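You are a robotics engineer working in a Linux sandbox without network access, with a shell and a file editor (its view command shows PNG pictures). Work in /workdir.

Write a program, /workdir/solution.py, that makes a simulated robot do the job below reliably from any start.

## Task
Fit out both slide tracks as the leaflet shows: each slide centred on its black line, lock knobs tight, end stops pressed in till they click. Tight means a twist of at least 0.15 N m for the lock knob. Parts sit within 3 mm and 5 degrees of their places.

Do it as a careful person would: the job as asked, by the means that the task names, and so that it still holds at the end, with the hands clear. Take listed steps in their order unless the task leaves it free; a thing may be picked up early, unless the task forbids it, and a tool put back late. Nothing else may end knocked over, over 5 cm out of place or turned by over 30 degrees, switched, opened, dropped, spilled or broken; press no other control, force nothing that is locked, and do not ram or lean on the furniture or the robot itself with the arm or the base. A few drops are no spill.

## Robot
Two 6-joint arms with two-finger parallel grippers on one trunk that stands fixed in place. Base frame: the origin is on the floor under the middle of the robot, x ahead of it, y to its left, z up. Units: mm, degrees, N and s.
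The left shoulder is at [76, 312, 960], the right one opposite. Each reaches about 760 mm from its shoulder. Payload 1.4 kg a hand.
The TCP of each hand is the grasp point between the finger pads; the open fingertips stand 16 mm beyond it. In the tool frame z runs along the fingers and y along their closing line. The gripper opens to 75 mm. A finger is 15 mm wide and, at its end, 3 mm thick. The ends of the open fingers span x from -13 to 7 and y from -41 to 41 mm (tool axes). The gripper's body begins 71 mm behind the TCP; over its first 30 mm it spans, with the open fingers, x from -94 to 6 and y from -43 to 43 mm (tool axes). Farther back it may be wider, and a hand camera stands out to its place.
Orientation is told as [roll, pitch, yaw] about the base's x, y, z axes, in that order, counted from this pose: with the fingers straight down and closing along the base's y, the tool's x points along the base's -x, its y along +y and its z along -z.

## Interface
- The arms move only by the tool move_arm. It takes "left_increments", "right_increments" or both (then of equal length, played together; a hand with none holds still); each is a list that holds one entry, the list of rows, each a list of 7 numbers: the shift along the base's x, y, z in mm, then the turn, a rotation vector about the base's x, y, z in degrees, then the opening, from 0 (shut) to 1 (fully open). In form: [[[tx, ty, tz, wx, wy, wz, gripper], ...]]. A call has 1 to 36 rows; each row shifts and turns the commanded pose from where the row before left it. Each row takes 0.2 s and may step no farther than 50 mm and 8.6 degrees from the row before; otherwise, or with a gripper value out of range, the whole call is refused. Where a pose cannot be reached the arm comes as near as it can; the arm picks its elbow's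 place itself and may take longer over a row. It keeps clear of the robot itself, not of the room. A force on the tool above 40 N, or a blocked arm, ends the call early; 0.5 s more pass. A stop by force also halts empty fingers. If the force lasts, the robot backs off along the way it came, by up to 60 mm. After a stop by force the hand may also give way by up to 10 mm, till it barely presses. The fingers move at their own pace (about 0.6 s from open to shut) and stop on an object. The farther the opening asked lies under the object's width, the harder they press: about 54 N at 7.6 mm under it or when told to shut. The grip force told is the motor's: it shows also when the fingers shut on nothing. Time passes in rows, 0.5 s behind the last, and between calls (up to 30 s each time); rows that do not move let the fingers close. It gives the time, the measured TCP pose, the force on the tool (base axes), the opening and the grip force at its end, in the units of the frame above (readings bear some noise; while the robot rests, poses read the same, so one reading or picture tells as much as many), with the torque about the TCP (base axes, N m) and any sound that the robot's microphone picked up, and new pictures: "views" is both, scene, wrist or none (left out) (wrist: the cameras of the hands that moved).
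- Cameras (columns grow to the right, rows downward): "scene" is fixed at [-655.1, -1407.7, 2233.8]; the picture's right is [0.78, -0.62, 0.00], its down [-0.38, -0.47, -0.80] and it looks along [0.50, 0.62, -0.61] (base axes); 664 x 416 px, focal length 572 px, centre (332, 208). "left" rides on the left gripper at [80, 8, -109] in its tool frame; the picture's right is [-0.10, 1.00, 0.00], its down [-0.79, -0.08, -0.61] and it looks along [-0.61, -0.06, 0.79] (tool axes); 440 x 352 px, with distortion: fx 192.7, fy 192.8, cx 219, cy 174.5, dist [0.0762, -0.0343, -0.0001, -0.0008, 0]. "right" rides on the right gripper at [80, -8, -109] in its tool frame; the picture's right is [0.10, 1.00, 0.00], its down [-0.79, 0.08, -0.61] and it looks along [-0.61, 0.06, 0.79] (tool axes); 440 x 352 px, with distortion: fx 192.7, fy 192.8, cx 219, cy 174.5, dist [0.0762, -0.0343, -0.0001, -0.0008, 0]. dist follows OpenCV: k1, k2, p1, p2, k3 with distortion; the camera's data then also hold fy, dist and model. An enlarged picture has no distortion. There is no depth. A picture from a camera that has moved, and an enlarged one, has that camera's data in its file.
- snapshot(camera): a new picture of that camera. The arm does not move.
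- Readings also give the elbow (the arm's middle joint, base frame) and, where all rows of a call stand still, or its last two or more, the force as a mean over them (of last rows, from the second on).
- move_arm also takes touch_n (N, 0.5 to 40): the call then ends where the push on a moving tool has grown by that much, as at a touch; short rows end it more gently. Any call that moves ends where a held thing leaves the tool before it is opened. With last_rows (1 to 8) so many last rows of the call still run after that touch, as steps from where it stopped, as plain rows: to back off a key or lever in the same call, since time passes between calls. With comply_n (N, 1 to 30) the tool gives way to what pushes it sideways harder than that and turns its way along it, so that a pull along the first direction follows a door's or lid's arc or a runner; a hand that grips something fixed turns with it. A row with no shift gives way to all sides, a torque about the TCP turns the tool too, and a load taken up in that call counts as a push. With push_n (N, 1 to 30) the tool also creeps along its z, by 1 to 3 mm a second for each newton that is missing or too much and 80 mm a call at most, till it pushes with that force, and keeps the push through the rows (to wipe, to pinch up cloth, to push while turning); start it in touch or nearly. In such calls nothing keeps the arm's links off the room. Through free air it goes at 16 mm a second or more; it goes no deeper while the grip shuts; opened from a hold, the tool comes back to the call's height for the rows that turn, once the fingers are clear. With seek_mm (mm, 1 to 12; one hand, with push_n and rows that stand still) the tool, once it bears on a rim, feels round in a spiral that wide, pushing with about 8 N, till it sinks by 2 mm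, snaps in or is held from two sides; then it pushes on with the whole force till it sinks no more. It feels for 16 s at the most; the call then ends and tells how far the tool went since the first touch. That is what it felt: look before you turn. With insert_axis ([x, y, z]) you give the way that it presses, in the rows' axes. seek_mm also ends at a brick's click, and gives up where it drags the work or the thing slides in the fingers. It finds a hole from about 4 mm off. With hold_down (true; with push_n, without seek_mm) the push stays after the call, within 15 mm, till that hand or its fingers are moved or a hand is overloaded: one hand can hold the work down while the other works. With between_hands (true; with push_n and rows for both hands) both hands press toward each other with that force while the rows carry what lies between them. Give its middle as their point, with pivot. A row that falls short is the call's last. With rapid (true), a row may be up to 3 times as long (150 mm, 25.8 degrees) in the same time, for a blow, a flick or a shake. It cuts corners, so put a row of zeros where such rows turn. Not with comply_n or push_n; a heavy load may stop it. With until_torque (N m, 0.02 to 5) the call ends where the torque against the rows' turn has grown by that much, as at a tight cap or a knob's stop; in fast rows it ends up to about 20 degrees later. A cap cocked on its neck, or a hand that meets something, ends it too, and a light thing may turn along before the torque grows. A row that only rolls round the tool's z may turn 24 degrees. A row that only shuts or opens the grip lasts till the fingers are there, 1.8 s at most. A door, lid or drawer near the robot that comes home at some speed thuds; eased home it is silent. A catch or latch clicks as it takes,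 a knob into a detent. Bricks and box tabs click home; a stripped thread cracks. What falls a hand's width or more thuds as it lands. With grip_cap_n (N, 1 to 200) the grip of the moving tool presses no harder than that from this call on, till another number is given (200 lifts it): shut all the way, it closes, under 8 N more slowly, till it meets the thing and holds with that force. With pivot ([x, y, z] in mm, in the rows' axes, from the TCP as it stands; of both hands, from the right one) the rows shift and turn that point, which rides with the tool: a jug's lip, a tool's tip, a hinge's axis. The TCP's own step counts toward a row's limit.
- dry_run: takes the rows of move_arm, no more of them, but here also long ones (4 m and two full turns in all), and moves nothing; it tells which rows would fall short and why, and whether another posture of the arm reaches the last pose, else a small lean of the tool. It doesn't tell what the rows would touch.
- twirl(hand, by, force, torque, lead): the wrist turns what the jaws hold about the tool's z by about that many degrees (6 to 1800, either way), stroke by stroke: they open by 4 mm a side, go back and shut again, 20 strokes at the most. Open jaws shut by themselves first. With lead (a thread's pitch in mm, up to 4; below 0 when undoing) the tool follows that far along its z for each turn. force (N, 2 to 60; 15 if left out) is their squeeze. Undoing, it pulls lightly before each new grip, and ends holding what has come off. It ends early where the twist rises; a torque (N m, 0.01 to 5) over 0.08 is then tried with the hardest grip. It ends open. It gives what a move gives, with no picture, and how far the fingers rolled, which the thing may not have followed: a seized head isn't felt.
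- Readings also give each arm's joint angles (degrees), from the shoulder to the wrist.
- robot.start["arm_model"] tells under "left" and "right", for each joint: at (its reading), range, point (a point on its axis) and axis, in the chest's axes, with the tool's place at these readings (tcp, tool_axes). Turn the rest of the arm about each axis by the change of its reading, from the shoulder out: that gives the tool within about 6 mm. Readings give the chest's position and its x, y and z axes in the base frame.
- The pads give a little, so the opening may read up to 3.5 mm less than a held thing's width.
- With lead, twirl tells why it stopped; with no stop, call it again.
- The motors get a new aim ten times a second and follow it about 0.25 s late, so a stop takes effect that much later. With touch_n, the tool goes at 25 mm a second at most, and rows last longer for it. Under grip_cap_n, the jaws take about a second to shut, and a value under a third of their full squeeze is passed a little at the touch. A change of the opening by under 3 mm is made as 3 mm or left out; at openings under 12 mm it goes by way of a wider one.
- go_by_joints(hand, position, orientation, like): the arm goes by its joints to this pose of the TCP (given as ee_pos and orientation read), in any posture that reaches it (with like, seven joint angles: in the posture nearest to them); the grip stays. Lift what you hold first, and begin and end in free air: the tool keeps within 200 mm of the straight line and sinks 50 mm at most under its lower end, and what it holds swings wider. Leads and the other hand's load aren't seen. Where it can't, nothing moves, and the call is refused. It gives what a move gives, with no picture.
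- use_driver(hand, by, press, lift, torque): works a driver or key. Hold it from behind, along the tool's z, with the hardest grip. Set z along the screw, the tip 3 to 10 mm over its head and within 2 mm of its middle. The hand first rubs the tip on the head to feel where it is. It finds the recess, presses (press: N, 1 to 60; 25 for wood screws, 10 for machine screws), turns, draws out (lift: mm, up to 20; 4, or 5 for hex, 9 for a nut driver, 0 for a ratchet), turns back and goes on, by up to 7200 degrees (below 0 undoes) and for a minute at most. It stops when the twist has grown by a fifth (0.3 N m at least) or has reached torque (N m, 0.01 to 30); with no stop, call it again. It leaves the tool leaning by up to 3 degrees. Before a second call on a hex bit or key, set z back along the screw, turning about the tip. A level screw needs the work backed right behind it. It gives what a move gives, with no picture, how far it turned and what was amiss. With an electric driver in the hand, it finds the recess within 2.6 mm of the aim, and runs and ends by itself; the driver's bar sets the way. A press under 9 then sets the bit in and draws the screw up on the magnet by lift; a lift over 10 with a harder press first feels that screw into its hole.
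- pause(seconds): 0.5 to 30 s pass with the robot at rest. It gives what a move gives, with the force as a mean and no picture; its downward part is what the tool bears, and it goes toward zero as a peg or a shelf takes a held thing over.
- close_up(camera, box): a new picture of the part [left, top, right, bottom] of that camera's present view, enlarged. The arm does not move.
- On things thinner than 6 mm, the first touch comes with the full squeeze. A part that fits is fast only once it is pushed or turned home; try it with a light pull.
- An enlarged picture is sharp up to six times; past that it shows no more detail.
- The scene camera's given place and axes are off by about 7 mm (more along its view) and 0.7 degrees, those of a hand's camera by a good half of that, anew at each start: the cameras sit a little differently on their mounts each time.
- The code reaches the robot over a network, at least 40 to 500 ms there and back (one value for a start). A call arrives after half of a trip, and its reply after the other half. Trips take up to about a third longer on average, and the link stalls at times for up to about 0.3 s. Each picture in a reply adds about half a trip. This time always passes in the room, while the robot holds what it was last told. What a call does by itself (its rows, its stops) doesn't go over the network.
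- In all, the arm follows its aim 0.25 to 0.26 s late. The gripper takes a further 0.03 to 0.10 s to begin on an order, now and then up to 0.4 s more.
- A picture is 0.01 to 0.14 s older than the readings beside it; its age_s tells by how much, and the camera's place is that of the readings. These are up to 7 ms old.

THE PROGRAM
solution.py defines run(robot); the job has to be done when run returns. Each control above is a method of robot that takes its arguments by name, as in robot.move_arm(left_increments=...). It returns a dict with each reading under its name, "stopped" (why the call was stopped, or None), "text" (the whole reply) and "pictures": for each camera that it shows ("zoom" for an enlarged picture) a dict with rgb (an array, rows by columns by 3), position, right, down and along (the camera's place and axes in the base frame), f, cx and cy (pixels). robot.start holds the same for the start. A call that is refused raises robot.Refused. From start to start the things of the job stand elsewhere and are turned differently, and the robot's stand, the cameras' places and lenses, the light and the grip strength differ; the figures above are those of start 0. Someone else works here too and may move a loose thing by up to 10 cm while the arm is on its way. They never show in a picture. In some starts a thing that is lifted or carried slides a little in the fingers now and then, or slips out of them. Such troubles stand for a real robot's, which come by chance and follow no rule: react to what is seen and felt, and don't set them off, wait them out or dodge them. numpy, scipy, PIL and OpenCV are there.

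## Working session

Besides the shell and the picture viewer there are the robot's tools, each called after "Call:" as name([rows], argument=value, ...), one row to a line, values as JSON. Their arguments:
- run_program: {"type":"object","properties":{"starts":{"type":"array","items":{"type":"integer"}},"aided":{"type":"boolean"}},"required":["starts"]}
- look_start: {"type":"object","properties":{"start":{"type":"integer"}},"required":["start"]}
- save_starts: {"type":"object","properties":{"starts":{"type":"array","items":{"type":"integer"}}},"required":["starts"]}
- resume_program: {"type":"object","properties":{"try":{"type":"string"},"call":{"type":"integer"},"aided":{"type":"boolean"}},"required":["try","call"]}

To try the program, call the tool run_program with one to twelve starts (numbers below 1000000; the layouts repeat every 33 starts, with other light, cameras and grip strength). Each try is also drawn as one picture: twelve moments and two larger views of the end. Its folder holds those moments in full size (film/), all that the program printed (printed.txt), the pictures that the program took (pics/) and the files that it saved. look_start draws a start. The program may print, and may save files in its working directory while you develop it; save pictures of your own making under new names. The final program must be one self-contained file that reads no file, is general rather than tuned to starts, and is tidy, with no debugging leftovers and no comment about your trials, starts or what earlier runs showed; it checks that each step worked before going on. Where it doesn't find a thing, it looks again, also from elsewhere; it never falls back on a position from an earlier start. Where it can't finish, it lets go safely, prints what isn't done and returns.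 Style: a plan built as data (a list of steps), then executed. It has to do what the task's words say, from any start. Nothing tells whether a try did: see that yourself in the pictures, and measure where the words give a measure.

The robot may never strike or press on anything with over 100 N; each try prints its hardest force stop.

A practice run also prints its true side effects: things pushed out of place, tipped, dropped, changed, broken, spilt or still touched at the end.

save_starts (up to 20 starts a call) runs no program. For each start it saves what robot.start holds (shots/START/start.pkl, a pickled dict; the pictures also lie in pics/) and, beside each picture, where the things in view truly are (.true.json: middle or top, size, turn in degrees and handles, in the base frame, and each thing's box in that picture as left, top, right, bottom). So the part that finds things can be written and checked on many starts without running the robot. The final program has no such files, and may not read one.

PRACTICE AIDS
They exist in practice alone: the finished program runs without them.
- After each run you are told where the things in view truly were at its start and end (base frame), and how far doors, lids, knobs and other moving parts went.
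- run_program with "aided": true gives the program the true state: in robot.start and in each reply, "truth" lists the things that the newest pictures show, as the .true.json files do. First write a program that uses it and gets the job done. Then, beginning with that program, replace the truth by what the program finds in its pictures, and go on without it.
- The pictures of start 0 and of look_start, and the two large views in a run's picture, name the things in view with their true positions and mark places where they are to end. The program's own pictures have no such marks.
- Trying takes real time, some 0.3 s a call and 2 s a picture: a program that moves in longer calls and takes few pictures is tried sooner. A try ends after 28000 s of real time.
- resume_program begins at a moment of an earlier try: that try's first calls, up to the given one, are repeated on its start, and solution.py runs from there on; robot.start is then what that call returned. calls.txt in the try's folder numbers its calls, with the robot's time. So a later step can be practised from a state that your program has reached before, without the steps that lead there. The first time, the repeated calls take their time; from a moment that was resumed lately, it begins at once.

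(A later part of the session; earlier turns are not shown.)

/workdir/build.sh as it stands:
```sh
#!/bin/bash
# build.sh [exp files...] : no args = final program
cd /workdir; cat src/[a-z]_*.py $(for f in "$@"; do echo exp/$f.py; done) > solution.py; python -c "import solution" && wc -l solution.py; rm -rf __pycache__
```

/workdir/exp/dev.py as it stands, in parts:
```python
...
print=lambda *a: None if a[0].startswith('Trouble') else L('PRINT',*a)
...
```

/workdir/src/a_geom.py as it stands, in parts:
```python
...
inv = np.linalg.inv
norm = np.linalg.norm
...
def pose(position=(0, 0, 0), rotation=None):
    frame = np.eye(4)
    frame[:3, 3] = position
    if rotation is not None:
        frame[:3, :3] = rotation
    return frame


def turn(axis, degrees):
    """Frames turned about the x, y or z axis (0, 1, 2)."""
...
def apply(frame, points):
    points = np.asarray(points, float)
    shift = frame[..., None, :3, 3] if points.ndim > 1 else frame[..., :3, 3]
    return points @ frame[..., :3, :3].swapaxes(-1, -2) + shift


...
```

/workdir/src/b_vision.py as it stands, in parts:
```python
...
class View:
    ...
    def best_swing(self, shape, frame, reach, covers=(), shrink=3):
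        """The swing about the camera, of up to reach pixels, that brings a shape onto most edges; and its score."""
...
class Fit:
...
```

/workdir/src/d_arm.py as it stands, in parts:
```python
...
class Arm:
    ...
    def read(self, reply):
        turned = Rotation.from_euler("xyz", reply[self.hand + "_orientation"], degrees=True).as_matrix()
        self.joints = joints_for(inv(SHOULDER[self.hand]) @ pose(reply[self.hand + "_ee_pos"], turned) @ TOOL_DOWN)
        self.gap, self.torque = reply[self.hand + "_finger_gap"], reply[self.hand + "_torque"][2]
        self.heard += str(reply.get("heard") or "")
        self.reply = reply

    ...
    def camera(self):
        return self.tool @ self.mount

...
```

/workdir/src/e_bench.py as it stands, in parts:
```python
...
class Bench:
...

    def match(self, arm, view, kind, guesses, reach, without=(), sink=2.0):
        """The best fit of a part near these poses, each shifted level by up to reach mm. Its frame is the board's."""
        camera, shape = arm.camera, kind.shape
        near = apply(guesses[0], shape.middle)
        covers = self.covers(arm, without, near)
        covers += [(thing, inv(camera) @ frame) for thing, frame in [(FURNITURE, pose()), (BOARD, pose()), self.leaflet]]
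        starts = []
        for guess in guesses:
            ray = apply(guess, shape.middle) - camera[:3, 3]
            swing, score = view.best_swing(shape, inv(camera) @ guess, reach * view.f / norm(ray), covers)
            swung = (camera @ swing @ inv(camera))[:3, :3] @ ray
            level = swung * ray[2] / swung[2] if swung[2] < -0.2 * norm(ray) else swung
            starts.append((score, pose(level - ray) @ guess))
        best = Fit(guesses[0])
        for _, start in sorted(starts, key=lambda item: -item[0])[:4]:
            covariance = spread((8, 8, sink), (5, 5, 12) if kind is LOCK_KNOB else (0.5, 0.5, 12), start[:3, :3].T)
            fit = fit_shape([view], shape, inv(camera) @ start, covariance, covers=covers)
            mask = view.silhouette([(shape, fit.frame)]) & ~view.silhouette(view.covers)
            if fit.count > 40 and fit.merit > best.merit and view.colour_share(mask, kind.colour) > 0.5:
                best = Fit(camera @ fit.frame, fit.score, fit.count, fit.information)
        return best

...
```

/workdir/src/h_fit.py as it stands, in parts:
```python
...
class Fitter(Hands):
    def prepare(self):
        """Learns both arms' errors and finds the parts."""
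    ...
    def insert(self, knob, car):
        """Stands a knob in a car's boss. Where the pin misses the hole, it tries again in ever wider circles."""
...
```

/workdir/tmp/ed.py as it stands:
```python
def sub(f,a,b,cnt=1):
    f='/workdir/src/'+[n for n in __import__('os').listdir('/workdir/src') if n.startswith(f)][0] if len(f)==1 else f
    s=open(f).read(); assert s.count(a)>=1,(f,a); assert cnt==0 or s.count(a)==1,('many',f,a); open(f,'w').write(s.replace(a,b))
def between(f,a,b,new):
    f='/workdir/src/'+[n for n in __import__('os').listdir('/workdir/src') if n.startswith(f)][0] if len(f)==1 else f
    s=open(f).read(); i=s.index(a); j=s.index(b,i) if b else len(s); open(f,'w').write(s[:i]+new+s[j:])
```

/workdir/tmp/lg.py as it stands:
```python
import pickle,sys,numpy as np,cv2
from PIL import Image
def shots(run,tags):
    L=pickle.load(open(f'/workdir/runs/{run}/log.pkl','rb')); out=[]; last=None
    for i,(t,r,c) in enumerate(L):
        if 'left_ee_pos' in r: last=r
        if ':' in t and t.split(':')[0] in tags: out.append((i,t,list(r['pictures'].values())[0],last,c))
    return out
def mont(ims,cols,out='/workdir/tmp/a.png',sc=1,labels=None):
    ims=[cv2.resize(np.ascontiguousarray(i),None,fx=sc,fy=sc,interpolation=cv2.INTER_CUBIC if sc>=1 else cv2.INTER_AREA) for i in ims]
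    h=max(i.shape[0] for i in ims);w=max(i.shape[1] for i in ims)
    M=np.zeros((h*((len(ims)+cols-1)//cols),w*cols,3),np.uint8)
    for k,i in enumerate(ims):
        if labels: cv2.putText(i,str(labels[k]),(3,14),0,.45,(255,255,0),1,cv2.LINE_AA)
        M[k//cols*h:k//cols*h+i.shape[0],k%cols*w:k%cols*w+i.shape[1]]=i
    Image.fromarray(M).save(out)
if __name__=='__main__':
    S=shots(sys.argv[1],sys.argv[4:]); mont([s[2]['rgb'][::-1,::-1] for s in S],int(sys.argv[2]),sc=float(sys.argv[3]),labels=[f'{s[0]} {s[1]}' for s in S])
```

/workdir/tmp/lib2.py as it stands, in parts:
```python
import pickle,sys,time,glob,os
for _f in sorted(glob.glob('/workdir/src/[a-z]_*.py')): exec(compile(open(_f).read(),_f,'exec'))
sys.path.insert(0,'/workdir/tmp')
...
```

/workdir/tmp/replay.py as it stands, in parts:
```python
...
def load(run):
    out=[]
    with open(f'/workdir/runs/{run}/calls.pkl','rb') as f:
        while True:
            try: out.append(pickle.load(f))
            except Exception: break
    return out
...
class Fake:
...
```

View /workdir/tmp/p.png

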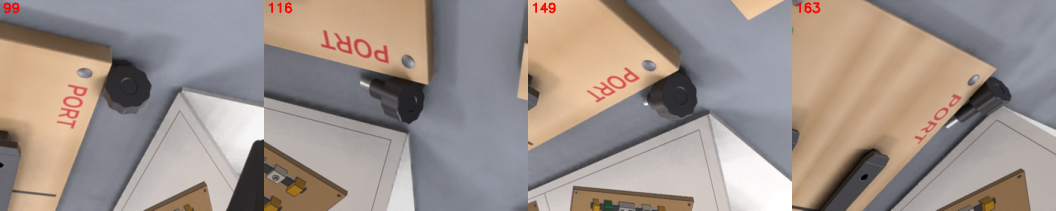

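```bash
cd /workdir && sed -n 108,118p runs/030_start4/dev.txt >/dev/null; grep -E "^ *(99|116|149|163) " runs/030_start4/dev.txt | cut -c1-200; python3 - <<'E'
import json,glob
f=glob.glob(f'/workdir/shots/4/**/*scene*.true.json',recursive=True)
t=json.load(open(f[0])); t=t if isinstance(t,list) else t.get('things',t)
print([x for x in t if 'knob' in x['name']])
E
sed -n 40,100p src/c_models.py
```

```text
  99    match -> Fit(0.85,77,[107.1 213.6   1.7][-54.8  52.4  80.4]) lock knob
  99   identify left View [112. 204.   4.] False -> None 
 116    match -> Fit(0.68,111,[108.1 213.7   1.5][-58.7  50.8  83.6]) lock knob
 116   identify left View [108. 208.   4.] False -> None 
 149    match -> Fit(0.62,85,[108.3 213.    1.7][-64.5  50.2  88.4]) lock knob
 149   identify left View [104. 204.   4.] False -> None 
 163    match -> Fit(0.68,102,[109.1 214.1   1.6][-56.8  51.6  81.4]) lock knob
 163   identify left View [100. 208.   4.] False -> None 
[{'name': 'lock knob', 'centre': [466.0, 205.0, 752.0], 'size': [26.0, 26.0, 42.0], 'yaw': -147.0, 'tilt': 90, 'foot_top_z': [735.0, 769.0], 'box': [258, 149, 276, 161]}, {'name': 'lock knob', 'centre': [619.0, 100.0, 750.0], 'size': [26.0, 26.0, 42.0], 'yaw': -101.0, 'tilt': 69, 'foot_top_z': [729.0, 770.0], 'box': [336, 153, 350, 170]}]
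            [edge for s in SIDES for edge in drawn(ring((0, s * 5, 29), 6.7, X, Z), s * Y)])
CAR = Shape(runner(31) + [box(-29.2, -5.4, s * 4.6, s * 9.5, 18, 44.3, 0.5) for s in SIDES]
            + [cylinder(BOSS[0], 0, 7.6, 18, BOSS[2])],
            [edge for s in SIDES for edge in drawn(ring((-17.5, s * 9.5, 33.7), 3.5, X, Z), s * Y)]
            + drawn(ring(BOSS, 4.3), Z))
STOP = Shape([box(-12, 12, -17, 17, 12.3, 23.2, 2)] + [box(-12, 12, s * 12.6, s * 17, 0, 12.3, 0.7) for s in SIDES])
KNOB = Shape([cylinder(0, 0, 12.35, -7, 7), cylinder(0, 0, 6, -23.5, -7), cylinder(0, 0, 3, PIN_TIP[2], -23.5)],
             drawn(ring((0, 0, 7), 5), Z), roughness=0.75)

HOOD_FRAME = [box(-168, 142, -624, -509, BENCH, 24), box(-170, 130, -640, -513, BENCH, 176)]
NEXT_JOB = [box(-240, 335, -900, -624, BENCH, 40), box(60, 335, -900, -690, BENCH, 260)]
SCREW_BOX, WEBBING, KNOB_BLOCK = box(228, 295, -514, -406, BENCH, 30), cylinder(240, 350, 62, BENCH, 14), \
    box(53, 87, 282, 375, BENCH, 5)
FURNITURE = Shape([plain(solid) for solid in HOOD_FRAME + NEXT_JOB + [SCREW_BOX, WEBBING, KNOB_BLOCK]])
ROBOT_DECK = Shape([plain(box(-100, 170, -460, 460, 833, 905))])


def leaflet_shape(margin):
    """The leaning leaflet as a ramp of slabs, with the edges of its face."""
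    xs = np.linspace(-96, 37, 14)
    solids = [box(a - margin, 96 + margin, -210 - margin, 210 + margin, 0, (b + 96) * 2) for a, b in zip(xs, xs[1:])]
    return Shape([plain(solid) for solid in solids])


LEAFLET, LEAFLET_ANYWHERE = leaflet_shape(4), leaflet_shape(60)
LEAFLET_FACE = Shape([plain(box(0, 1, 0, 1, -2, -1))],
                     drawn([(-96, -210, 0), (37, -210, 265), (37, 210, 265), (-96, 210, 0)], -X), spacing=6)


# ---------------------------------------------------------------- the gripper, in the tool's axes

OPEN, SHUT = 75.0, -2.1
PAD, LENS = np.array([0.0, 0.0, 9.0]), np.array([80.0, 0.0, -109.0])
FINGER_SECTIONS = [(16, -7, 2.7), (-12, -30, 7.5), (-45, -58, 21.1), (-60, -94, 28), (-71, -94, 28)]


def finger_shape(side):
    """One finger with its pad at y = 0, a little oversize. A section is (z, x of its back, thickness)."""
    rings = [[(x, side * y, z + 0.6) for x in (back - 0.6, 7) for y in (-0.6, thick + 0.6)]
             for z, back, thick in FINGER_SECTIONS]
    return Shape([Solid(a + b) for a, b in zip(rings, rings[1:])])


def finger_edges(gap):
    """The fingers' outline as the hand's own camera sees it."""
    lines = [((6, 3.1, 13), (6.1, 7, -9.5)), ((6.1, 8.5, -14.5), (6.4, 19, -40)), ((5.5, 0.9, 16), (5.8, 1.9, 16))]
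    if gap > 5:
        lines += [((3, 0.1, 15.7), (-4.6, -0.15, 14.8)), ((-10.2, -0.1, 10.9), (-35.3, 1.05, -18.3))]
    return Shape([plain(box(-91, -90, 0, 1, -91, -90))],
                 [stroke(*(np.add(ends, Y * gap / 2) * [1, s, 1]), X) for ends in lines for s in SIDES], spacing=0.9)


FINGERS = {side: finger_shape(side) for side in SIDES}
PALM = Shape([plain(box(-94, 11, -48, 48, -101, -70)), plain(cylinder(-44, 0, 32, -170, -101))])
TIP_POINTS = np.array([(x, y, z) for z, back, thick in ((16, -6, 2.7), (9, -12, 3.9), (2, -18, 5.1), (-5, -24, 6.3))
                       for x in np.linspace(back, 6, 5) for y in (0, thick)])
PAD_POINTS = np.array([(x, 0, z) for z in range(17, -30, -3) for x in np.linspace(0.85 * z - 22, 8, 12)])
FINGER_POINTS = np.array([(x, y, z) for z, back, thick in ((-16, -33, 9), (-30, -45, 15), (-45, -58, 21), (-60, -94, 28))
                          for x in np.linspace(back + 3, 3, 3 - z // 15) for y in (5, thick - 3)])
PALM_POINTS = np.array(list(itertools.product(np.linspace(-94, 6, 7), np.linspace(-43, 43, 6), (-71, -101))))
BOOM_POINTS = np.linspace((0, 0, -125), (70, 0, -122), 6)
```

```bash
cd /workdir && cat src/b_vision.py
```

```text
# ---------------------------------------------------------------- shapes and their edges

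class Solid:
    """A convex body: its bounding planes and its edges (start, end, two face normals, rounding, outline side)."""

    def __init__(self, corners, edges=(), rounding=0.0):
        self.corners = np.asarray(corners, float)
        self.planes = np.unique(ConvexHull(self.corners).equations.round(5), axis=0)
        self.edges = edges
        self.rounding = rounding


def prism(outline, z0, z1, rounding=0.0):
    """An upright prism over a counter-clockwise outline."""
    low = np.array([[x, y, z0] for x, y in outline], float)
    high = low + Z * (z1 - z0)
    out = [unit(np.cross(low[(i + 1) % len(low)] - low[i], Z)) for i in range(len(low))]
    edges = []
    for i in range(len(low)):
        j = (i + 1) % len(low)
        edges += [(low[i], low[j], out[i], -Z, rounding, 0), (high[i], high[j], out[i], Z, rounding, 0),
                  (low[j], high[j], out[i], out[j], rounding, 0)]
    return Solid(np.vstack([low, high]), edges, rounding)


def box(x0, x1, y0, y1, z0, z1, rounding=0.0):
    (x0, x1), (y0, y1) = sorted((x0, x1)), sorted((y0, y1))
    return prism([(x0, y0), (x1, y0), (x1, y1), (x0, y1)], z0, z1, rounding)


def ring(centre, radius, a=X, b=Y, count=16):
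    angles = np.linspace(0, 2 * np.pi, count, endpoint=False)[:, None]
    return np.asarray(centre, float) + radius / math.cos(math.pi / count) * (np.cos(angles) * a + np.sin(angles) * b)


def stroke(start, end, normal=Z):
    return np.asarray(start, float), np.asarray(end, float), normal, normal, 0.0, 0


def drawn(loop, normal):
    """The edges of a closed line on a flat face."""
    return [stroke(a, b, normal) for a, b in zip(loop, np.roll(loop, -1, axis=0))]


def cylinder(x, y, radius, z0, z1):
    low, high = np.array([x, y, z0], float), np.array([x, y, z1], float)
    count = 16 if radius < 6 else 28
    edges = drawn(ring(low, radius, count=count), -Z) + drawn(ring(high, radius, count=count), Z)
    edges += [(low, high, X, X, radius, side) for side in (1, -1)]
    return Solid(np.vstack([ring(low, 0.98 * radius), ring(high, 0.98 * radius)]), edges)


def plain(solid):
    """The solid without edges: it only hides what is behind it."""
    return Solid(solid.corners)


class Shape:
    """A union of solids, with points strung along its edges. The true edges may stray from them by the roughness."""

    def __init__(self, solids, lines=(), spacing=1.5, roughness=0.0):
        self.solids, self.roughness = solids, roughness
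        self.corners = np.vstack([solid.corners for solid in solids])
        self.middle = (self.corners.min(0) + self.corners.max(0)) / 2
        self.planes = np.vstack([solid.planes for solid in solids])
        self.first_plane = np.cumsum([0] + [len(solid.planes) for solid in solids[:-1]])
        self.slack = np.concatenate([np.full(len(s.planes), 0.15 + 0.4 * s.rounding) for s in solids])
        edges = [edge for solid in solids for edge in solid.edges] + list(lines)
        if edges:
            self.string_points(edges, spacing)

    def string_points(self, edges, spacing):
        start, end, first, second, rounding, side = (np.array(column, float) for column in zip(*edges))
        counts = np.maximum(1, norm(end - start, axis=1) // spacing).astype(int)
        edge = np.repeat(np.arange(len(counts)), counts)
        share = np.concatenate([(np.arange(count) + 0.5) / count for count in counts])
        points = start[edge] + share[:, None] * (end - start)[edge]
        across, outward = 0.4 * (first - second)[edge], 0.4 * (first + second)[edge]
        sharp = norm(across, axis=1) > 0.01
        seam = sharp & (self.contains(points + across) | self.contains(points - across)) & ~self.contains(points + outward)
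        edge, self.points = edge[~seam], points[~seam]
        self.tangents = ((end - start) / norm(end - start, axis=1)[:, None])[edge]
        self.first, self.second, self.rounding, self.side = first[edge], second[edge], rounding[edge], side[edge]

    def contains(self, points):
        height = points @ self.planes[:, :3].T + self.planes[:, 3]
        return np.maximum.reduceat(height, self.first_plane, axis=1).min(1) < 0

    def hides(self, points, eye):
        """Which points the shape covers as seen from the eye (all in the shape's axes)."""
        here = points @ self.planes[:, :3].T + self.planes[:, 3] + self.slack
        rise = self.planes[:, :3] @ eye + self.planes[:, 3] + self.slack - here
        crossing = -here / np.where(np.abs(rise) < 1e-9, 1e-9, rise)
        enter = np.maximum.reduceat(np.where(rise < 0, crossing, 0.0), self.first_plane, axis=1)
        leave = np.minimum.reduceat(np.where(rise >= 0, crossing, 1.0), self.first_plane, axis=1)
        return (np.maximum(enter, 0) < np.minimum(leave, 1)).any(1)

    def seen_from(self, eye):
        """The visible edge points, moved onto the rounded outline, and their directions."""
        ray = self.points - eye
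        outward = self.first + self.second
        aside = np.cross(self.tangents, ray)
        aside /= norm(aside, axis=1)[:, None] + 1e-9
        round_side = self.side != 0
        aside *= np.where(round_side, self.side, np.sign((aside * outward).sum(1)))[:, None]
        on_outline = round_side | ((self.first * ray).sum(1) * (self.second * ray).sum(1) < 0)
        bulge = np.where(on_outline[:, None], aside, outward / math.sqrt(2)) - outward * ~round_side[:, None]
        points = self.points + self.rounding[:, None] * bulge
        visible = ~self.hides(points, eye)
        return points[visible], self.tangents[visible]


# ---------------------------------------------------------------- pictures, and fitting shapes to them

FULL_PICTURE = (0, 0, 440, 352)


class View:
    """An undistorted picture. Covers are (shape, pose in the camera) pairs that may stand in front of things."""

    BINS = 8

    def __init__(self, picture, covers=()):
        self.rgb = np.ascontiguousarray(picture["rgb"], np.uint8)
        self.f = float(picture["f"])
        self.centre = np.array([picture["cx"], picture["cy"]], float) - 0.5
        self.size = np.array(self.rgb.shape[1::-1])
        self.covers = list(covers)
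        smooth = cv2.GaussianBlur(np.sqrt(self.rgb.astype(np.float32) + 12) * 22, (0, 0), 0.8)
        self.gx = cv2.Scharr(smooth, cv2.CV_32F, 1, 0) / 32
        self.gy = cv2.Scharr(smooth, cv2.CV_32F, 0, 1) / 32
        self.slope = np.sqrt((self.gx ** 2 + self.gy ** 2).sum(2))
        self.grain = max(0.5, float(np.percentile(self.slope, 30)) * 1.15)
        self.responses = {}

    def project(self, points):
        return points[..., :2] / np.maximum(points[..., 2:], 1.0) * self.f + self.centre

    def ray(self, pixel):
        return np.append((np.asarray(pixel) - self.centre) / self.f, 1.0)

    def shows(self, points, covers=()):
        """Which points (camera axes) are in the picture and not covered."""
        pixels = self.project(points)
        shown = (points[:, 2] > 15) & (pixels > 2).all(1) & (pixels < self.size - 3).all(1)
        for shape, frame in self.covers + list(covers):
            back = inv(frame)
            shown[shown] = ~shape.hides(apply(back, points[shown]), back[:3, 3])
        return shown

    def silhouette(self, placed):
        """A mask of the pixels that these (shape, pose in the camera) pairs fill."""
        mask = np.zeros(self.rgb.shape[:2], np.uint8)
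        for shape, frame in placed:
            for solid in shape.solids:
                corners = apply(frame, solid.corners)
                if corners[:, 2].max() > 15:
                    cv2.fillConvexPoly(mask, cv2.convexHull(self.project(corners).round().astype(np.int32)), 1)
        return mask

    def shows_all_round(self, points, radius):
        """Which points (camera axes) have all that lies within the radius in the picture, beside the gripper."""
        room = cv2.distanceTransform(np.pad(1 - self.silhouette(self.covers), 1), cv2.DIST_L2, 3)
        u, v = np.clip(self.project(points) + 1, 0, self.size + 1).astype(int).T
        return room[v, u] * np.maximum(points[:, 2], 0) ** 1.5 > radius * self.f * np.sqrt(norm(points, axis=1))

    def outline(self, shape, frame, covers=()):
        """The visible edge points of a shape at this pose in the camera: in its axes, as pixels, and their normals."""
        points, tangents = shape.seen_from(inv(frame)[:3, 3])
        placed = apply(frame, points)
        pixels = self.project(placed)
        along = self.project(placed + 0.1 * tangents @ frame[:3, :3].T) - pixels
        length = norm(along, axis=1)
        keep = self.shows(placed, covers) & (length * placed[:, 2] > 0.025 * self.f)
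        return points[keep], pixels[keep], along[keep, ::-1] * [1, -1] / length[keep, None]

    def edges_near(self, pixels, normals, reach):
        """Offsets along each normal at which the picture has an edge of that direction, and their clearness."""
        steps = np.arange(-reach - 1, reach + 2, dtype=np.float32)
        grid = (pixels[:, None] + steps[None, :, None] * normals[:, None]).astype(np.float32)
        gx, gy = (cv2.remap(g, grid, None, cv2.INTER_CUBIC) for g in (self.gx, self.gy))
        nx, ny = normals[:, None, None, 0], normals[:, None, None, 1]
        across = norm(gx * nx + gy * ny, axis=2)
        along = norm(gx * ny - gy * nx, axis=2)[:, 1:-1]
        before, here, after = across[:, :-2], across[:, 1:-1], across[:, 2:]
        peak = (here > before) & (here >= after) & (here > 2.2 * along)
        offsets = steps[1:-1] + 0.5 * (after - before) / np.maximum(2 * here - before - after, 1e-6) * peak
        return offsets, peak * np.clip((here / self.grain - 2) / 4, 0, 1)

    def response(self, shrink):
        """For each edge direction, a shrunken map of how near a clear edge of that direction is."""
        if shrink not in self.responses:
            maps = []
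            for angle in np.arange(self.BINS) * np.pi / self.BINS:
                across = norm(self.gx * math.cos(angle) + self.gy * math.sin(angle), axis=2)
                along = norm(self.gy * math.cos(angle) - self.gx * math.sin(angle), axis=2)
                clear = np.clip(((across - 1.7 * along) / self.grain - 1.5) / 5, 0, 1).astype(np.float32)
                clear = cv2.dilate(clear, np.ones((shrink | 1, shrink | 1), np.uint8))
                maps.append(cv2.GaussianBlur(clear, (0, 0), 0.6 * shrink)[::shrink, ::shrink])
            maps = np.array(maps)
            self.responses[shrink] = maps - 0.6 * maps.mean(0)
        return self.responses[shrink]

    def best_swing(self, shape, frame, reach, covers=(), shrink=3):
        """The swing about the camera, of up to reach pixels, that brings a shape onto most edges; and its score."""
        _, pixels, normals = self.outline(shape, frame, covers)
        count = len(pixels)
        if count < 12:
            return pose(), 0.0
        pixels, normals = pixels[::1 + count // 220], normals[::1 + count // 220]
        maps, reach = self.response(shrink), int(reach / shrink) + 1
        rows, columns = maps.shape[1:]
        bins = np.round(np.arctan2(normals[:, 1], normals[:, 0]) * self.BINS / np.pi).astype(int) % self.BINS
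        total = np.zeros((2 * reach + 1, 2 * reach + 1), np.float32)
        for (u, v), k in zip((np.round(pixels / shrink).astype(int) - reach).tolist(), bins.tolist()):
            u0, v0, u1, v1 = max(u, 0), max(v, 0), min(u + 2 * reach + 1, columns), min(v + 2 * reach + 1, rows)
            total[v0 - v:v1 - v, u0 - u:u1 - u] += maps[k, v0:v1, u0:u1]
        shift = (np.array(np.unravel_index(total.argmax(), total.shape))[::-1] - reach) * shrink
        middle = pixels.mean(0)
        swing = turn_between(self.ray(middle), self.ray(middle + shift))
        return pose(rotation=swing), float(total.max()) / len(pixels) * count ** 0.3

    def colour_share(self, mask, colour):
        """The share of the masked pixels that have this colour."""
        hue, saturation, value = cv2.cvtColor(self.rgb, cv2.COLOR_RGB2HSV)[mask > 0].astype(float).T
        if not len(hue):
            return 0.0
        if colour == "black":
            return float(np.mean(value < 0.62 * np.percentile(self.rgb.max(2), 65)))
        if colour == "pale":
            return float(np.mean((saturation < 100) & (value > 0.3 * np.median(self.rgb.max(2)))))
        middle, width, least = {"yellow": (25, 8, 105), "red": (178, 10, 105), "green": (70, 22, 80)}[colour]
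        return float(np.mean((np.abs((hue - middle + 90) % 180 - 90) <= width) & (saturation > least)))


@dataclass
class Fit:
    frame: np.ndarray
    score: float = 0.0
    count: int = 0
    information: np.ndarray = field(default_factory=lambda: np.zeros((6, 6)))

    @property
    def merit(self):
        return (self.score - 0.3) * self.count ** 0.4


def spread(shift, angle, axes=np.eye(3)):
    """The covariance of a pose with these standard errors along and about the given axes."""
    both = np.kron(np.eye(2), axes)
    return both @ np.diag(np.concatenate([np.broadcast_to(shift, 3), np.broadcast_to(angle, 3)]) ** 2.0) @ both.T


def carried(frame, covariance):
    """A pose's covariance in a frame's own axes, told in the outer ones."""
    adjoint = np.kron(np.eye(2), frame[:3, :3])
    adjoint[:3, 3:] = np.radians(np.cross(frame[:3, 3], frame[:3, :3].T).T)
    return adjoint @ covariance @ adjoint.T


def fit_shape(views, shape, frame, covariance, reaches=(8, 5, 3, 2), anchor=None, covers=()):
    """Refines a shape's pose in the camera so that its edges lie on those of the pictures (all from one place).

    The covariance, in the shape's axes, ties the pose to the anchor. The score is the share of the outline that
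    found an edge.
    """
    anchor, prior = frame if anchor is None else anchor, inv(covariance)
    slack = max(1.5, shape.roughness * views[0].f / max(frame[2, 3], 40))
    for reach in np.maximum(reaches, round(slack + 0.4)):
        found = []
        for view in views:
            points, pixels, normals = view.outline(shape, frame, covers)
            if len(points):
                offsets, clearness = view.edges_near(pixels, normals, reach)
                targets = offsets + ((pixels - view.centre) * normals).sum(1)[:, None]
                found.append((points, normals * view.f, targets, clearness))
        if sum(len(item[0]) for item in found) < 12:
            return Fit(frame)
        points, normals, targets, clearness = (np.concatenate(column) for column in zip(*found))
        rows = np.arange(len(points))
        for width in np.geomspace(0.8 * reach, max(slack / 2.1, 0.25 * reach), 5):
            placed = apply(frame, points)
            reading = (placed[:, :2] * normals).sum(1) / placed[:, 2]
            misses = targets - reading[:, None]
            weights = clearness / (1 + (misses / width) ** 2) ** 2
            pick = weights.argmax(1)
            miss, weight = misses[rows, pick], weights[rows, pick] / (2 * width) ** 2
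            slope = (np.column_stack([normals, -reading]) / placed[:, 2:]) @ frame[:3, :3]
            jacobian = np.hstack([slope, np.radians(np.cross(points, slope))])
            information = (jacobian.T * weight) @ jacobian
            pull = (jacobian.T * weight) @ miss + prior @ offset(frame, anchor)
            frame = nudged(frame, np.linalg.solve(information + prior, pull))
    score = np.minimum(2 * clearness[rows, pick], 1) * (np.abs(miss) < slack)
    return Fit(frame, float(score.mean()), len(points), information)
```

```bash
cd /workdir && cat > tmp/hint.py <<'E'
import re,glob,json,numpy as np,sys
from scipy.spatial.transform import Rotation as R
BC={0:(560,0),1:(560,-50),2:(510,100),3:(510,-100),4:(510,-100),8:(510,-100),16:(510,-100),5:(460,-150),6:(510,0),11:(510,0),7:(510,100),9:(510,100),10:(510,100),12:(460,-50),14:(460,100),15:(460,0),17:(460,0),19:(410,-200),13:(460,50),18:(510,-100)}
least={'snap slide':.58,'hinge car':.52,'lock knob':.64}
for d in sorted(glob.glob(f'runs/{sys.argv[1]}_start*')):
    s=int(d.split('start')[1])%33
    t=json.load(open(glob.glob(f'shots/{s}/**/*scene*.true.json',recursive=True)[0])); t=t if isinstance(t,list) else t['things']
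    H=[];cur=[]
    for l in open(d+'/dev.txt'):
        m=re.search(r'^ *(\d+) +match -> Fit\(([\d.]+),(\d+),\[([^\]]*)\]\[([^\]]*)\]\) (.*)',l)
        if m: cur.append((int(m[1]),float(m[2]),int(m[3]),np.array(m[4].split(),float),np.array(m[5].split(),float),m[6].strip()))
        elif 'identify' in l:
            if '-> None' in l:
                for c in cur:
                    if c[1]>least.get(c[5],.5)-.04 and c[2]>55:
                        real=min(np.linalg.norm(np.array(x['centre'][:2])-BC[s]-c[3][:2]) for x in t if x['name'] in c[5])
                        ag=[h[0] for h in H if h[5]==c[5] and np.linalg.norm(h[3]-c[3])<5]
                        H.append(c); print(s,c[0],c[5],c[1],c[2],c[3],'real' if real<20 else 'FALSE',ag)
            cur=[]
        elif 'locate' in l: cur=[]
E
python tmp/hint.py 030
```

```text
10 48 snap slide 0.79 139 [ -24.8 -302.7  -11.7] real []
10 48 hinge car 0.87 383 [ -96.5 -322.9  -11.8] real []
12 29 snap slide 0.6 287 [ -98.1 -414.7  -10.2] FALSE []
12 29 hinge car 0.61 544 [ -90.8 -424.7  -12.4] real []
14 45 snap slide 0.64 323 [ 130.4 -341.6  -13.4] FALSE []
14 59 lock knob 0.73 78 [ -70.1 -397.3    0.4] FALSE []
14 60 hinge car 0.78 423 [ 171.5 -426.2   -9.7] real []
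14 63 snap slide 0.81 146 [-165.3 -359.7  -11.2] real []
14 119 end stop 0.74 125 [ 11.9 261.5 -12.4] real []
14 129 lock knob 0.71 130 [108.6 357.7  -0.7] real []
14 184 snap slide 0.73 294 [ 129.6 -342.6  -11.7] FALSE [45]
16 47 snap slide 0.6 317 [-216.  -383.9  -12.7] FALSE []
16 98 lock knob 0.68 117 [ 37.1 381.8   1.6] real []
16 101 end stop 0.7 168 [-167.   222.4  -11.4] real []
16 118 lock knob 0.7 119 [ 38.4 383.5   1.6] real [98]
3 31 snap slide 0.68 306 [-131.3 -306.1  -10.7] real []
4 99 lock knob 0.85 77 [107.1 213.6   1.7] real []
4 116 lock knob 0.68 111 [108.1 213.7   1.5] real [99]
4 137 lock knob 0.79 100 [-5.120e+01  3.179e+02 -1.000e-01] real []
4 141 lock knob 0.84 96 [-5.190e+01  3.176e+02  3.000e-01] real [137]
4 149 lock knob 0.62 85 [108.3 213.    1.7] real [99, 116]
4 154 lock knob 0.82 80 [-5.17e+01  3.17e+02  2.00e-01] real [137, 141]
4 163 lock knob 0.68 102 [109.1 214.1   1.6] real [99, 116, 149]
6 30 hinge car 0.58 518 [-170.3 -346.2  -12. ] real []
6 43 snap slide 0.83 231 [ 122.6 -411.2  -10.9] real []
6 46 hinge car 0.61 529 [-169.5 -346.7  -11.6] real [30]
```

```bash
cd /workdir && grep -E "^ *(45|184|59) " runs/030_start14/dev.txt | cut -c1-160; grep "identify.*-> <hinge" runs/030_start14/dev.txt | cut -c1-200;  grep -E "^ *(29) " runs/030_start12/dev.txt | cut -c1-160; grep -E "^ *(47) " runs/030_start16/dev.txt | cut -c1-160; python tmp/replay.py 030_start14 3 0.7 45 184 59
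```

```text
  45    match -> Fit(0.64,323,[ 130.4 -341.6  -13.4][-0.3  0.   7.3]) snap slide
  45    match -> Fit(0.35,570,[ 142.8 -336.   -11.4][   0.1    0.1 -163.2]) hinge car
  45    match -> Fit(0.00,0,[ 130.  -340.     0.3][ 0. 90.  0.]) lock knob
  45   identify right View [ 116. -340.    4.] False -> None 
  59    match -> Fit(0.00,0,[ -76. -404.  -12.][0. 0. 0.]) snap slide
  59    match -> Fit(0.00,0,[ -76. -404.  -12.][0. 0. 0.]) hinge car
  59    match -> Fit(0.73,78,[ -70.1 -397.3    0.4][ 103.9   40.3 -101.6]) lock knob
  59   identify right View [ -76. -404.    4.] False -> None 
 184    match -> Fit(0.73,294,[ 129.6 -342.6  -11.7][ 0.2 -0.   8. ]) snap slide
 184    match -> Fit(0.35,536,[ 144.3 -343.7  -11.7][  -0.1   -0.2 -180. ]) hinge car
 184   identify right View [ 116. -344.    4.] False -> None 
  39   identify right View [ 180. -412.    4.] False -> <hinge car [ 172.1 -424.5  -11.6][  0.   -0.  -48.1]>  last 0.33/141 TRUTH d[-0.9 -0.5  0.6] yaw -48.0 tilt 0
 192   identify right View [ 108. -340.    4.] False -> <hinge car [ 143.9 -340.2  -12.2][   0.     0.  -172.4]>  last 0.31/556 TRUTH d[-0.1 -0.2 -0.1] yaw -172.0 tilt 0
  29    match -> Fit(0.60,287,[ -98.1 -414.7  -10.2][ -0.1  -0.1 125.9]) snap slide
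  29    match -> Fit(0.61,544,[ -90.8 -424.7  -12.4][  0.2   0.5 124.4]) hinge car
  29    match -> Fit(0.00,0,[ -94.  -400.     0.3][ 0. 90.  0.]) lock knob
  29   identify right View [-108. -400.    4.] False -> None 
  47    match -> Fit(0.60,317,[-216.  -383.9  -12.7][ 0.2 -0.1 97.8]) snap slide
  47    match -> Fit(0.44,567,[-215.4 -398.2  -12.6][  0.1   0.1 103.4]) hinge car
  47    match -> Fit(0.32,124,[-228.9 -360.4    1.6][-136.3   16.5  103.1]) lock knob
  47   identify right View [-216. -380.    4.] False -> None 
```

View /workdir/tmp/p.png

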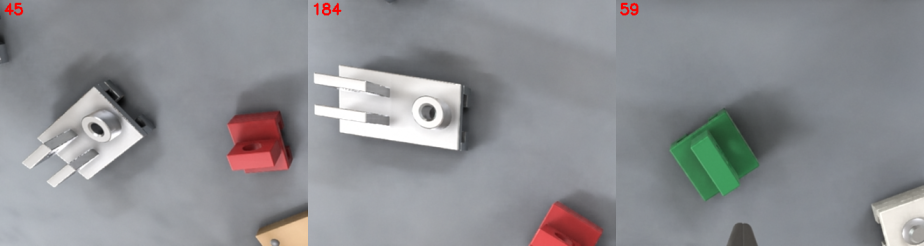

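```bash
cd /workdir && cat tmp/lib2.py | head -20; cp -r src tmp/src030; python - <<'E'
exec(open('/workdir/tmp/ed.py').read())
sub('e','''        starts = []
        for guess in guesses:
            ray = apply(guess, shape.middle) - camera[:3, 3]
            swing, score = view.best_swing(shape, inv(camera) @ guess, reach * view.f / norm(ray), covers)
            swung = (camera @ swing @ inv(camera))[:3, :3] @ ray
            level = swung * ray[2] / swung[2] if swung[2] < -0.2 * norm(ray) else swung
            starts.append((score, pose(level - ray) @ guess))
        best = Fit(guesses[0])
        for _, start in sorted(starts, key=lambda item: -item[0])[:4]:
            covariance''','''
        def shifted(guess, reach, yaw=0):
            middle = apply(guess, shape.middle)
            guess, ray = pose(middle) @ turn(2, yaw) @ pose(-middle) @ guess, middle - camera[:3, 3]
            swing, score = view.best_swing(shape, inv(camera) @ guess, reach * view.f / norm(ray), covers)
            swung = (camera @ swing @ inv(camera))[:3, :3] @ ray
            level = swung * ray[2] / swung[2] if swung[2] < -0.2 * norm(ray) else swung
            return Fit(pose(level - ray) @ guess, score)

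        starts = sorted((shifted(guess, reach) for guess in guesses), key=lambda start: -start.score)[:4]
        if len(guesses) > 1:
            starts = [max((shifted(start.frame, 8, yaw) for yaw in (0, -5, 5, -10, 10)), key=lambda start: start.score)
                      for start in starts]
        best = Fit(guesses[0])
        for start in (start.frame for start in starts):
            covariance''')
E
cat > tmp/idt.py <<'E'
import sys,glob
run=sys.argv[1]
src=''.join(open(f).read() for f in sorted(glob.glob('/workdir/tmp/src030/[a-z]_*.py')))
new=''.join(open(f).read() for f in sorted(glob.glob('/workdir/src/[a-z]_*.py')))
sys.path.insert(0,'/workdir/tmp')
exec(src)
from replay import *
import re,textwrap
body=re.search(r'    def match\(.*?(?=\n    def )',new,re.S)[0]
exec(textwrap.dedent(body).replace('def match','def match_new'))
old=Bench.match
def both(s,arm,view,kind,guesses,reach,*a,**k):
    f=old(s,arm,view,kind,guesses,reach,*a,**k); g=match_new(s,arm,view,kind,guesses,reach,*a,**k)
    if max(f.score,g.score)>0.55 and abs(f.score-g.score)>0.04: print(run[4:],fk.i,kind.name,f'{f.score:.2f}/{f.count} -> {g.score:.2f}/{g.count}',g.frame[:2,3].round(),flush=True)
    return f
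Bench.match=both
fk=Fake(run); b=Fitter(fk)
try: b.prepare()
except End: pass
E
(for s in 14 12 4; do python tmp/idt.py 030_start$s; done > tmp/o1.txt 2>&1 &  for s in 6 16 3; do python tmp/idt.py 030_start$s; done > tmp/o2.txt 2>&1; wait); cat tmp/o1.txt tmp/o2.txt | tail -50
```

```text
import pickle,sys,time,glob,os
for _f in sorted(glob.glob('/workdir/src/[a-z]_*.py')): exec(compile(open(_f).read(),_f,'exec'))
sys.path.insert(0,'/workdir/tmp')
from lg import shots,mont
np.set_printoptions(precision=2,suppress=True,linewidth=200)
def campose(p):
    u,_,v=np.linalg.svd(np.array([p['right'],p['down'],p['along']]).T); return pose(p['position'],u@v)
def draw(view,items,sc=1):
    im=cv2.resize(view.rgb,None,fx=sc,fy=sc,interpolation=cv2.INTER_CUBIC)
    for k,(sh,fr) in enumerate(items):
        for p in view.outline(sh,fr)[1]:
            cv2.circle(im,tuple(int(round(x*16)) for x in (p+.5)*sc-.5),12,[(255,0,255),(0,255,255),(255,0,0),(0,255,0)][k%4],-1,cv2.LINE_AA,4)
    return im
Traceback (most recent call last):
  File "/workdir/tmp/idt.py", line 17, in <module>
    fk=Fake(run); b=Fitter(fk)
  File "/workdir/tmp/replay.py", line 17, in __init__
    s.run=run; s.calls=load(run); s.start=decode(s.calls[0][3]); s.i=0; s.upto=upto
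                       ~~~~^^^^^
  File "/workdir/tmp/replay.py", line 4, in load
    with open(f'/workdir/runs/{run}/calls.pkl','rb') as f:
         ~~~~^^^^^^^^^^^^^^^^^^^^^^^^^^^^^^^^^^^^^^^
FileNotFoundError: [Errno 2] No such file or directory: '/workdir/runs/<function run at 0x7f4f5ab07100>/calls.pkl'
Traceback (most recent call last):
  File "/workdir/tmp/idt.py", line 17, in <module>
    fk=Fake(run); b=Fitter(fk)
  File "/workdir/tmp/replay.py", line 17, in __init__
    s.run=run; s.calls=load(run); s.start=decode(s.calls[0][3]); s.i=0; s.upto=upto
                       ~~~~^^^^^
  File "/workdir/tmp/replay.py", line 4, in load
    with open(f'/workdir/runs/{run}/calls.pkl','rb') as f:
         ~~~~^^^^^^^^^^^^^^^^^^^^^^^^^^^^^^^^^^^^^^^
FileNotFoundError: [Errno 2] No such file or directory: '/workdir/runs/<function run at 0x7f7e08b7b100>/calls.pkl'
Traceback (most recent call last):
  File "/workdir/tmp/idt.py", line 17, in <module>
    fk=Fake(run); b=Fitter(fk)
  File "/workdir/tmp/replay.py", line 17, in __init__
    s.run=run; s.calls=load(run); s.start=decode(s.calls[0][3]); s.i=0; s.upto=upto
                       ~~~~^^^^^
  File "/workdir/tmp/replay.py", line 4, in load
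    with open(f'/workdir/runs/{run}/calls.pkl','rb') as f:
         ~~~~^^^^^^^^^^^^^^^^^^^^^^^^^^^^^^^^^^^^^^^
FileNotFoundError: [Errno 2] No such file or directory: '/workdir/runs/<function run at 0x7f1d7058f100>/calls.pkl'
Traceback (most recent call last):
  File "/workdir/tmp/idt.py", line 17, in <module>
    fk=Fake(run); b=Fitter(fk)
  File "/workdir/tmp/replay.py", line 17, in __init__
    s.run=run; s.calls=load(run); s.start=decode(s.calls[0][3]); s.i=0; s.upto=upto
                       ~~~~^^^^^
  File "/workdir/tmp/replay.py", line 4, in load
    with open(f'/workdir/runs/{run}/calls.pkl','rb') as f:
         ~~~~^^^^^^^^^^^^^^^^^^^^^^^^^^^^^^^^^^^^^^^
FileNotFoundError: [Errno 2] No such file or directory: '/workdir/runs/<function run at 0x7fd04a13f100>/calls.pkl'
Traceback (most recent call last):
  File "/workdir/tmp/idt.py", line 17, in <module>
    fk=Fake(run); b=Fitter(fk)
  File "/workdir/tmp/replay.py", line 17, in __init__
    s.run=run; s.calls=load(run); s.start=decode(s.calls[0][3]); s.i=0; s.upto=upto
                       ~~~~^^^^^
  File "/workdir/tmp/replay.py", line 4, in load
    with open(f'/workdir/runs/{run}/calls.pkl','rb') as f:
         ~~~~^^^^^^^^^^^^^^^^^^^^^^^^^^^^^^^^^^^^^^^
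FileNotFoundError: [Errno 2] No such file or directory: '/workdir/runs/<function run at 0x7f86fc07b100>/calls.pkl'
```

```bash
cd /workdir && sed -i 's/^run=sys.argv\[1\]/RUN=sys.argv[1]/; s/print(run\[4:\]/print(RUN[4:]/; s/Fake(run)/Fake(RUN)/' tmp/idt.py; export OMP_NUM_THREADS=1; (for s in 14 12 4; do python tmp/idt.py 030_start$s 2>&1 | tail -20; done > tmp/o1.txt &  for s in 6 16 3; do python tmp/idt.py 030_start$s 2>&1 | tail -20; done > tmp/o2.txt ; wait); cat tmp/o1.txt tmp/o2.txt | tail -50
```

```text
Still running in the background as job /tmp/bash_jobs.1000/743dce3c0fc5 (pid 6110).
```

```bash
cd /workdir && cat tmp/o1.txt tmp/o2.txt | tail -50
```

```text
start14 45 hinge car 0.35/570 -> 0.83/575 [ 145. -340.]
start14 57 hinge car 0.37/560 -> 0.80/551 [ 145. -341.]
start14 58 hinge car 0.39/568 -> 0.79/561 [ 144. -341.]
start14 59 lock knob 0.73/78 -> 0.65/71 [ -66. -401.]
start14 112 lock knob 0.57/111 -> 0.67/112 [107. 358.]
start14 120 end stop 0.35/181 -> 0.70/182 [-108.  389.]
start14 123 end stop 0.32/176 -> 0.69/184 [-108.  389.]
start14 126 end stop 0.00/0 -> 0.73/185 [-139.  217.]
start14 129 lock knob 0.71/130 -> 0.65/127 [108. 358.]
start14 133 lock knob 0.49/109 -> 0.92/95 [128. 282.]
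start14 184 hinge car 0.35/536 -> 0.87/533 [ 145. -341.]
start14 186 snap slide 0.37/221 -> 0.72/156 [-165. -361.]
start14 192 snap slide 0.54/327 -> 0.62/325 [ 129. -342.]
start14 192 hinge car 0.75/572 -> 0.79/573 [ 144. -340.]
start12 29 hinge car 0.61/544 -> 0.81/546 [ -92. -424.]
start4 28 hinge car 0.45/514 -> 0.74/507 [-172. -173.]
start4 45 snap slide 0.53/137 -> 0.57/152 [  98. -456.]
start4 104 lock knob 0.55/59 -> 0.63/60 [200. 347.]
start4 109 lock knob 0.53/81 -> 0.82/97 [-51. 318.]
start4 122 lock knob 0.44/95 -> 0.80/83 [-51. 318.]
start4 149 lock knob 0.62/85 -> 0.74/94 [108. 213.]
start6 30 hinge car 0.58/518 -> 0.82/518 [-170. -347.]
start6 41 hinge car 0.43/530 -> 0.76/543 [-171. -349.]
start6 46 hinge car 0.61/529 -> 0.80/528 [-169. -347.]
start6 98 snap slide 0.47/180 -> 0.79/244 [-170.  130.]
start6 113 snap slide 0.37/260 -> 0.83/304 [-169.  130.]
start6 116 hinge car 0.00/0 -> 0.63/283 [ 50. 544.]
start6 133 snap slide 0.36/258 -> 0.78/266 [-170.  129.]
start6 145 hinge car 0.42/542 -> 0.76/545 [-171. -349.]
start6 150 snap slide 0.34/271 -> 0.79/206 [-169.  129.]
start6 156 hinge car 0.36/297 -> 0.86/356 [-170. -347.]
start16 47 hinge car 0.44/567 -> 0.85/563 [-214. -398.]
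start16 52 lock knob 0.30/100 -> 0.56/49 [ -31. -296.]
start16 55 hinge car 0.00/0 -> 0.81/422 [-140.  -89.]
start16 98 lock knob 0.68/117 -> 0.80/113 [ 37. 382.]
start16 107 lock knob 0.59/104 -> 0.81/114 [ 38. 381.]
start16 118 lock knob 0.70/119 -> 0.81/122 [ 38. 383.]
start16 133 lock knob 0.73/130 -> 0.79/130 [ 39. 382.]
start3 78 lock knob 0.49/70 -> 0.60/60 [210. 322.]
```

```bash
cd /workdir && ./build.sh dev && python -c "import ast;ast.parse(open('solution.py').read())"
```

```text
2185 solution.py
```

Call:
run_program(starts=[4,7,8], aided=true)

```text
start 4: the program ran to its end; ended at 2449 s after 1116 calls; force stops 0; side effects: none; picture: runs/031_start4/film.png
truly, at the start (base frame, mm): snap slide middle [323.0, -35.0, 752.0], turned -44.0 degrees; hinge car middle [339.0, -272.0, 762.0], turned -174.0 degrees; eye slide middle [606.0, -450.0, 760.0], turned 168.0 degrees; snap slide middle [348.0, -336.0, 752.0], turned 28.0 degrees; hinge car middle [618.0, -546.0, 762.0], turned -138.0 degrees; eye slide middle [723.0, -411.0, 760.0], turned 26.0 degrees; lock knob middle [466.0, 205.0, 752.0], turned -147.0 degrees; lock knob middle [619.0, 100.0, 750.0], turned -101.0 degrees; end stop middle [353.0, 142.0, 751.0], turned -90.0 degrees; end stop middle [368.0, 326.0, 751.0], turned -170.0 degrees; end stop middle [525.0, 225.0, 751.0], turned -111.0 degrees; end stop middle [500.0, 321.0, 751.0], turned -123.0 degrees
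truly, at the end (base frame, mm): snap slide middle [462.0, -25.0, 764.0], turned 90.0 degrees; hinge car middle [558.0, -100.0, 774.0], turned -91.0 degrees; eye slide middle [461.0, -175.0, 772.0], turned 90.0 degrees; snap slide middle [558.0, -24.0, 764.0], turned -89.0 degrees; hinge car middle [462.0, -102.0, 774.0], turned -91.0 degrees; eye slide middle [558.0, -175.0, 772.0], turned -90.0 degrees; lock knob middle [462.0, -121.0, 792.0], turned 67.0 degrees; lock knob middle [558.0, -119.0, 792.0], turned 96.0 degrees; end stop middle [558.0, 28.0, 764.0], turned -90.0 degrees; end stop middle [462.0, -228.0, 764.0], turned 90.0 degrees; end stop middle [462.0, 28.0, 764.0], turned -90.0 degrees; end stop middle [558.0, -228.0, 764.0], turned -88.0 degrees; hood bow middle [490.0, -629.0, 836.0], turned 0.0 degrees; hood bow middle [490.0, -701.0, 836.0], turned 0.0 degrees

start 7: the program ran to its end; ended at 2541 s after 1197 calls; force stops 0; side effects: none; picture: runs/031_start7/film.png
truly, at the start (base frame, mm): snap slide middle [493.0, -307.0, 752.0], turned 176.0 degrees; hinge car middle [352.0, 105.0, 762.0], turned 15.0 degrees; eye slide middle [581.0, -228.0, 760.0], turned -65.0 degrees; snap slide middle [348.0, -142.0, 752.0], turned -89.0 degrees; hinge car middle [451.0, -195.0, 762.0], turned -41.0 degrees; eye slide middle [732.0, -220.0, 760.0], turned 91.0 degrees; lock knob middle [660.0, 529.0, 752.0], turned 108.0 degrees; lock knob middle [681.0, 332.0, 752.0], turned -23.0 degrees; end stop middle [316.0, 408.0, 751.0], turned -111.0 degrees; end stop middle [378.0, 378.0, 751.0], turned -87.0 degrees; end stop middle [494.0, 379.0, 751.0], turned -86.0 degrees; end stop middle [456.0, 511.0, 751.0],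 turned -117.0 degrees; hood bow middle [490.0, -429.0, 836.0], turned 0.0 degrees; hood bow middle [490.0, -501.0, 836.0], turned 0.0 degrees; thumb nut middle [328.0, -650.0, 750.0], turned -90.0 degrees; teak pad middle [490.0, -570.0, 750.0], turned -90.0 degrees
truly, at the end (base frame, mm): hinge car middle [462.0, 99.0, 774.0], turned -91.0 degrees; eye slide middle [462.0, 25.0, 772.0], turned 90.0 degrees; snap slide middle [558.0, 176.0, 764.0], turned -90.0 degrees; hinge car middle [558.0, 100.0, 774.0], turned -91.0 degrees; eye slide middle [559.0, 25.0, 772.0], turned 90.0 degrees; lock knob middle [462.0, 80.0, 792.0], turned -123.0 degrees; lock knob middle [558.0, 81.0, 792.0], turned 98.0 degrees; end stop middle [558.0, -28.0, 764.0], turned 90.0 degrees; end stop middle [462.0, 228.0, 764.0], turned -91.0 degrees; end stop middle [558.0, 228.0, 764.0], turned -90.0 degrees; end stop middle [462.0, -28.0, 764.0], turned -90.0 degrees; hood bow middle [490.0, -429.0, 836.0], turned 0.0 degrees; hood bow middle [490.0, -501.0, 836.0], turned 0.0 degrees; thumb nut middle [328.0, -650.0, 750.0], turned -90.0 degrees; teak pad middle [490.0, -570.0, 750.0], turned -90.0 degrees; teak pad middle [490.0, -638.0, 750.0], turned -90.0 degrees

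start 8: the program ran to its end; ended at 2343 s after 1102 calls; force stops 0; side effects: none; picture: runs/031_start8/film.png
truly, at the start (base frame, mm): snap slide middle [347.0, -317.0, 752.0], turned -126.0 degrees; hinge car middle [343.0, -221.0, 762.0], turned -149.0 degrees; eye slide middle [519.0, -465.0, 760.0], turned 70.0 degrees; snap slide middle [398.0, -407.0, 752.0], turned 4.0 degrees; hinge car middle [359.0, -562.0, 762.0], turned 45.0 degrees; eye slide middle [710.0, -389.0, 760.0], turned 94.0 degrees; lock knob middle [578.0, 300.0, 752.0], turned 32.0 degrees; lock knob middle [731.0, 146.0, 752.0], turned 43.0 degrees; end stop middle [434.0, 221.0, 751.0], turned -115.0 degrees; end stop middle [387.0, 320.0, 751.0], turned -129.0 degrees; end stop middle [482.0, 171.0, 751.0], turned 72.0 degrees; end stop middle [498.0, 279.0, 751.0], turned -105.0 degrees; slide track leaflet middle [735.0, -136.0, 873.0], turned -91.0 degrees
truly, at the end (base frame, mm): snap slide middle [462.0, -24.0, 764.0], turned 90.0 degrees; hinge car middle [558.0, -101.0, 774.0], turned -91.0 degrees; eye slide middle [462.0, -175.0, 772.0], turned -90.0 degrees; snap slide middle [558.0, -26.0, 764.0], turned -90.0 degrees; hinge car middle [462.0, -99.0, 774.0], turned -91.0 degrees; eye slide middle [558.0, -176.0, 772.0], turned 90.0 degrees; lock knob middle [462.0, -118.0, 792.0], turned 112.0 degrees; lock knob middle [558.0, -120.0, 792.0], turned 141.0 degrees; end stop middle [462.0, 28.0, 764.0], turned -90.0 degrees; end stop middle [462.0, -228.0, 764.0], turned -90.0 degrees; end stop middle [558.0, 28.0, 764.0], turned 90.0 degrees; end stop middle [558.0, -228.0, 764.0], turned 89.0 degrees; hood bow middle [490.0, -629.0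, 836.0], turned 0.0 degrees; hood bow middle [490.0, -701.0, 836.0], turned 0.0 degrees
```

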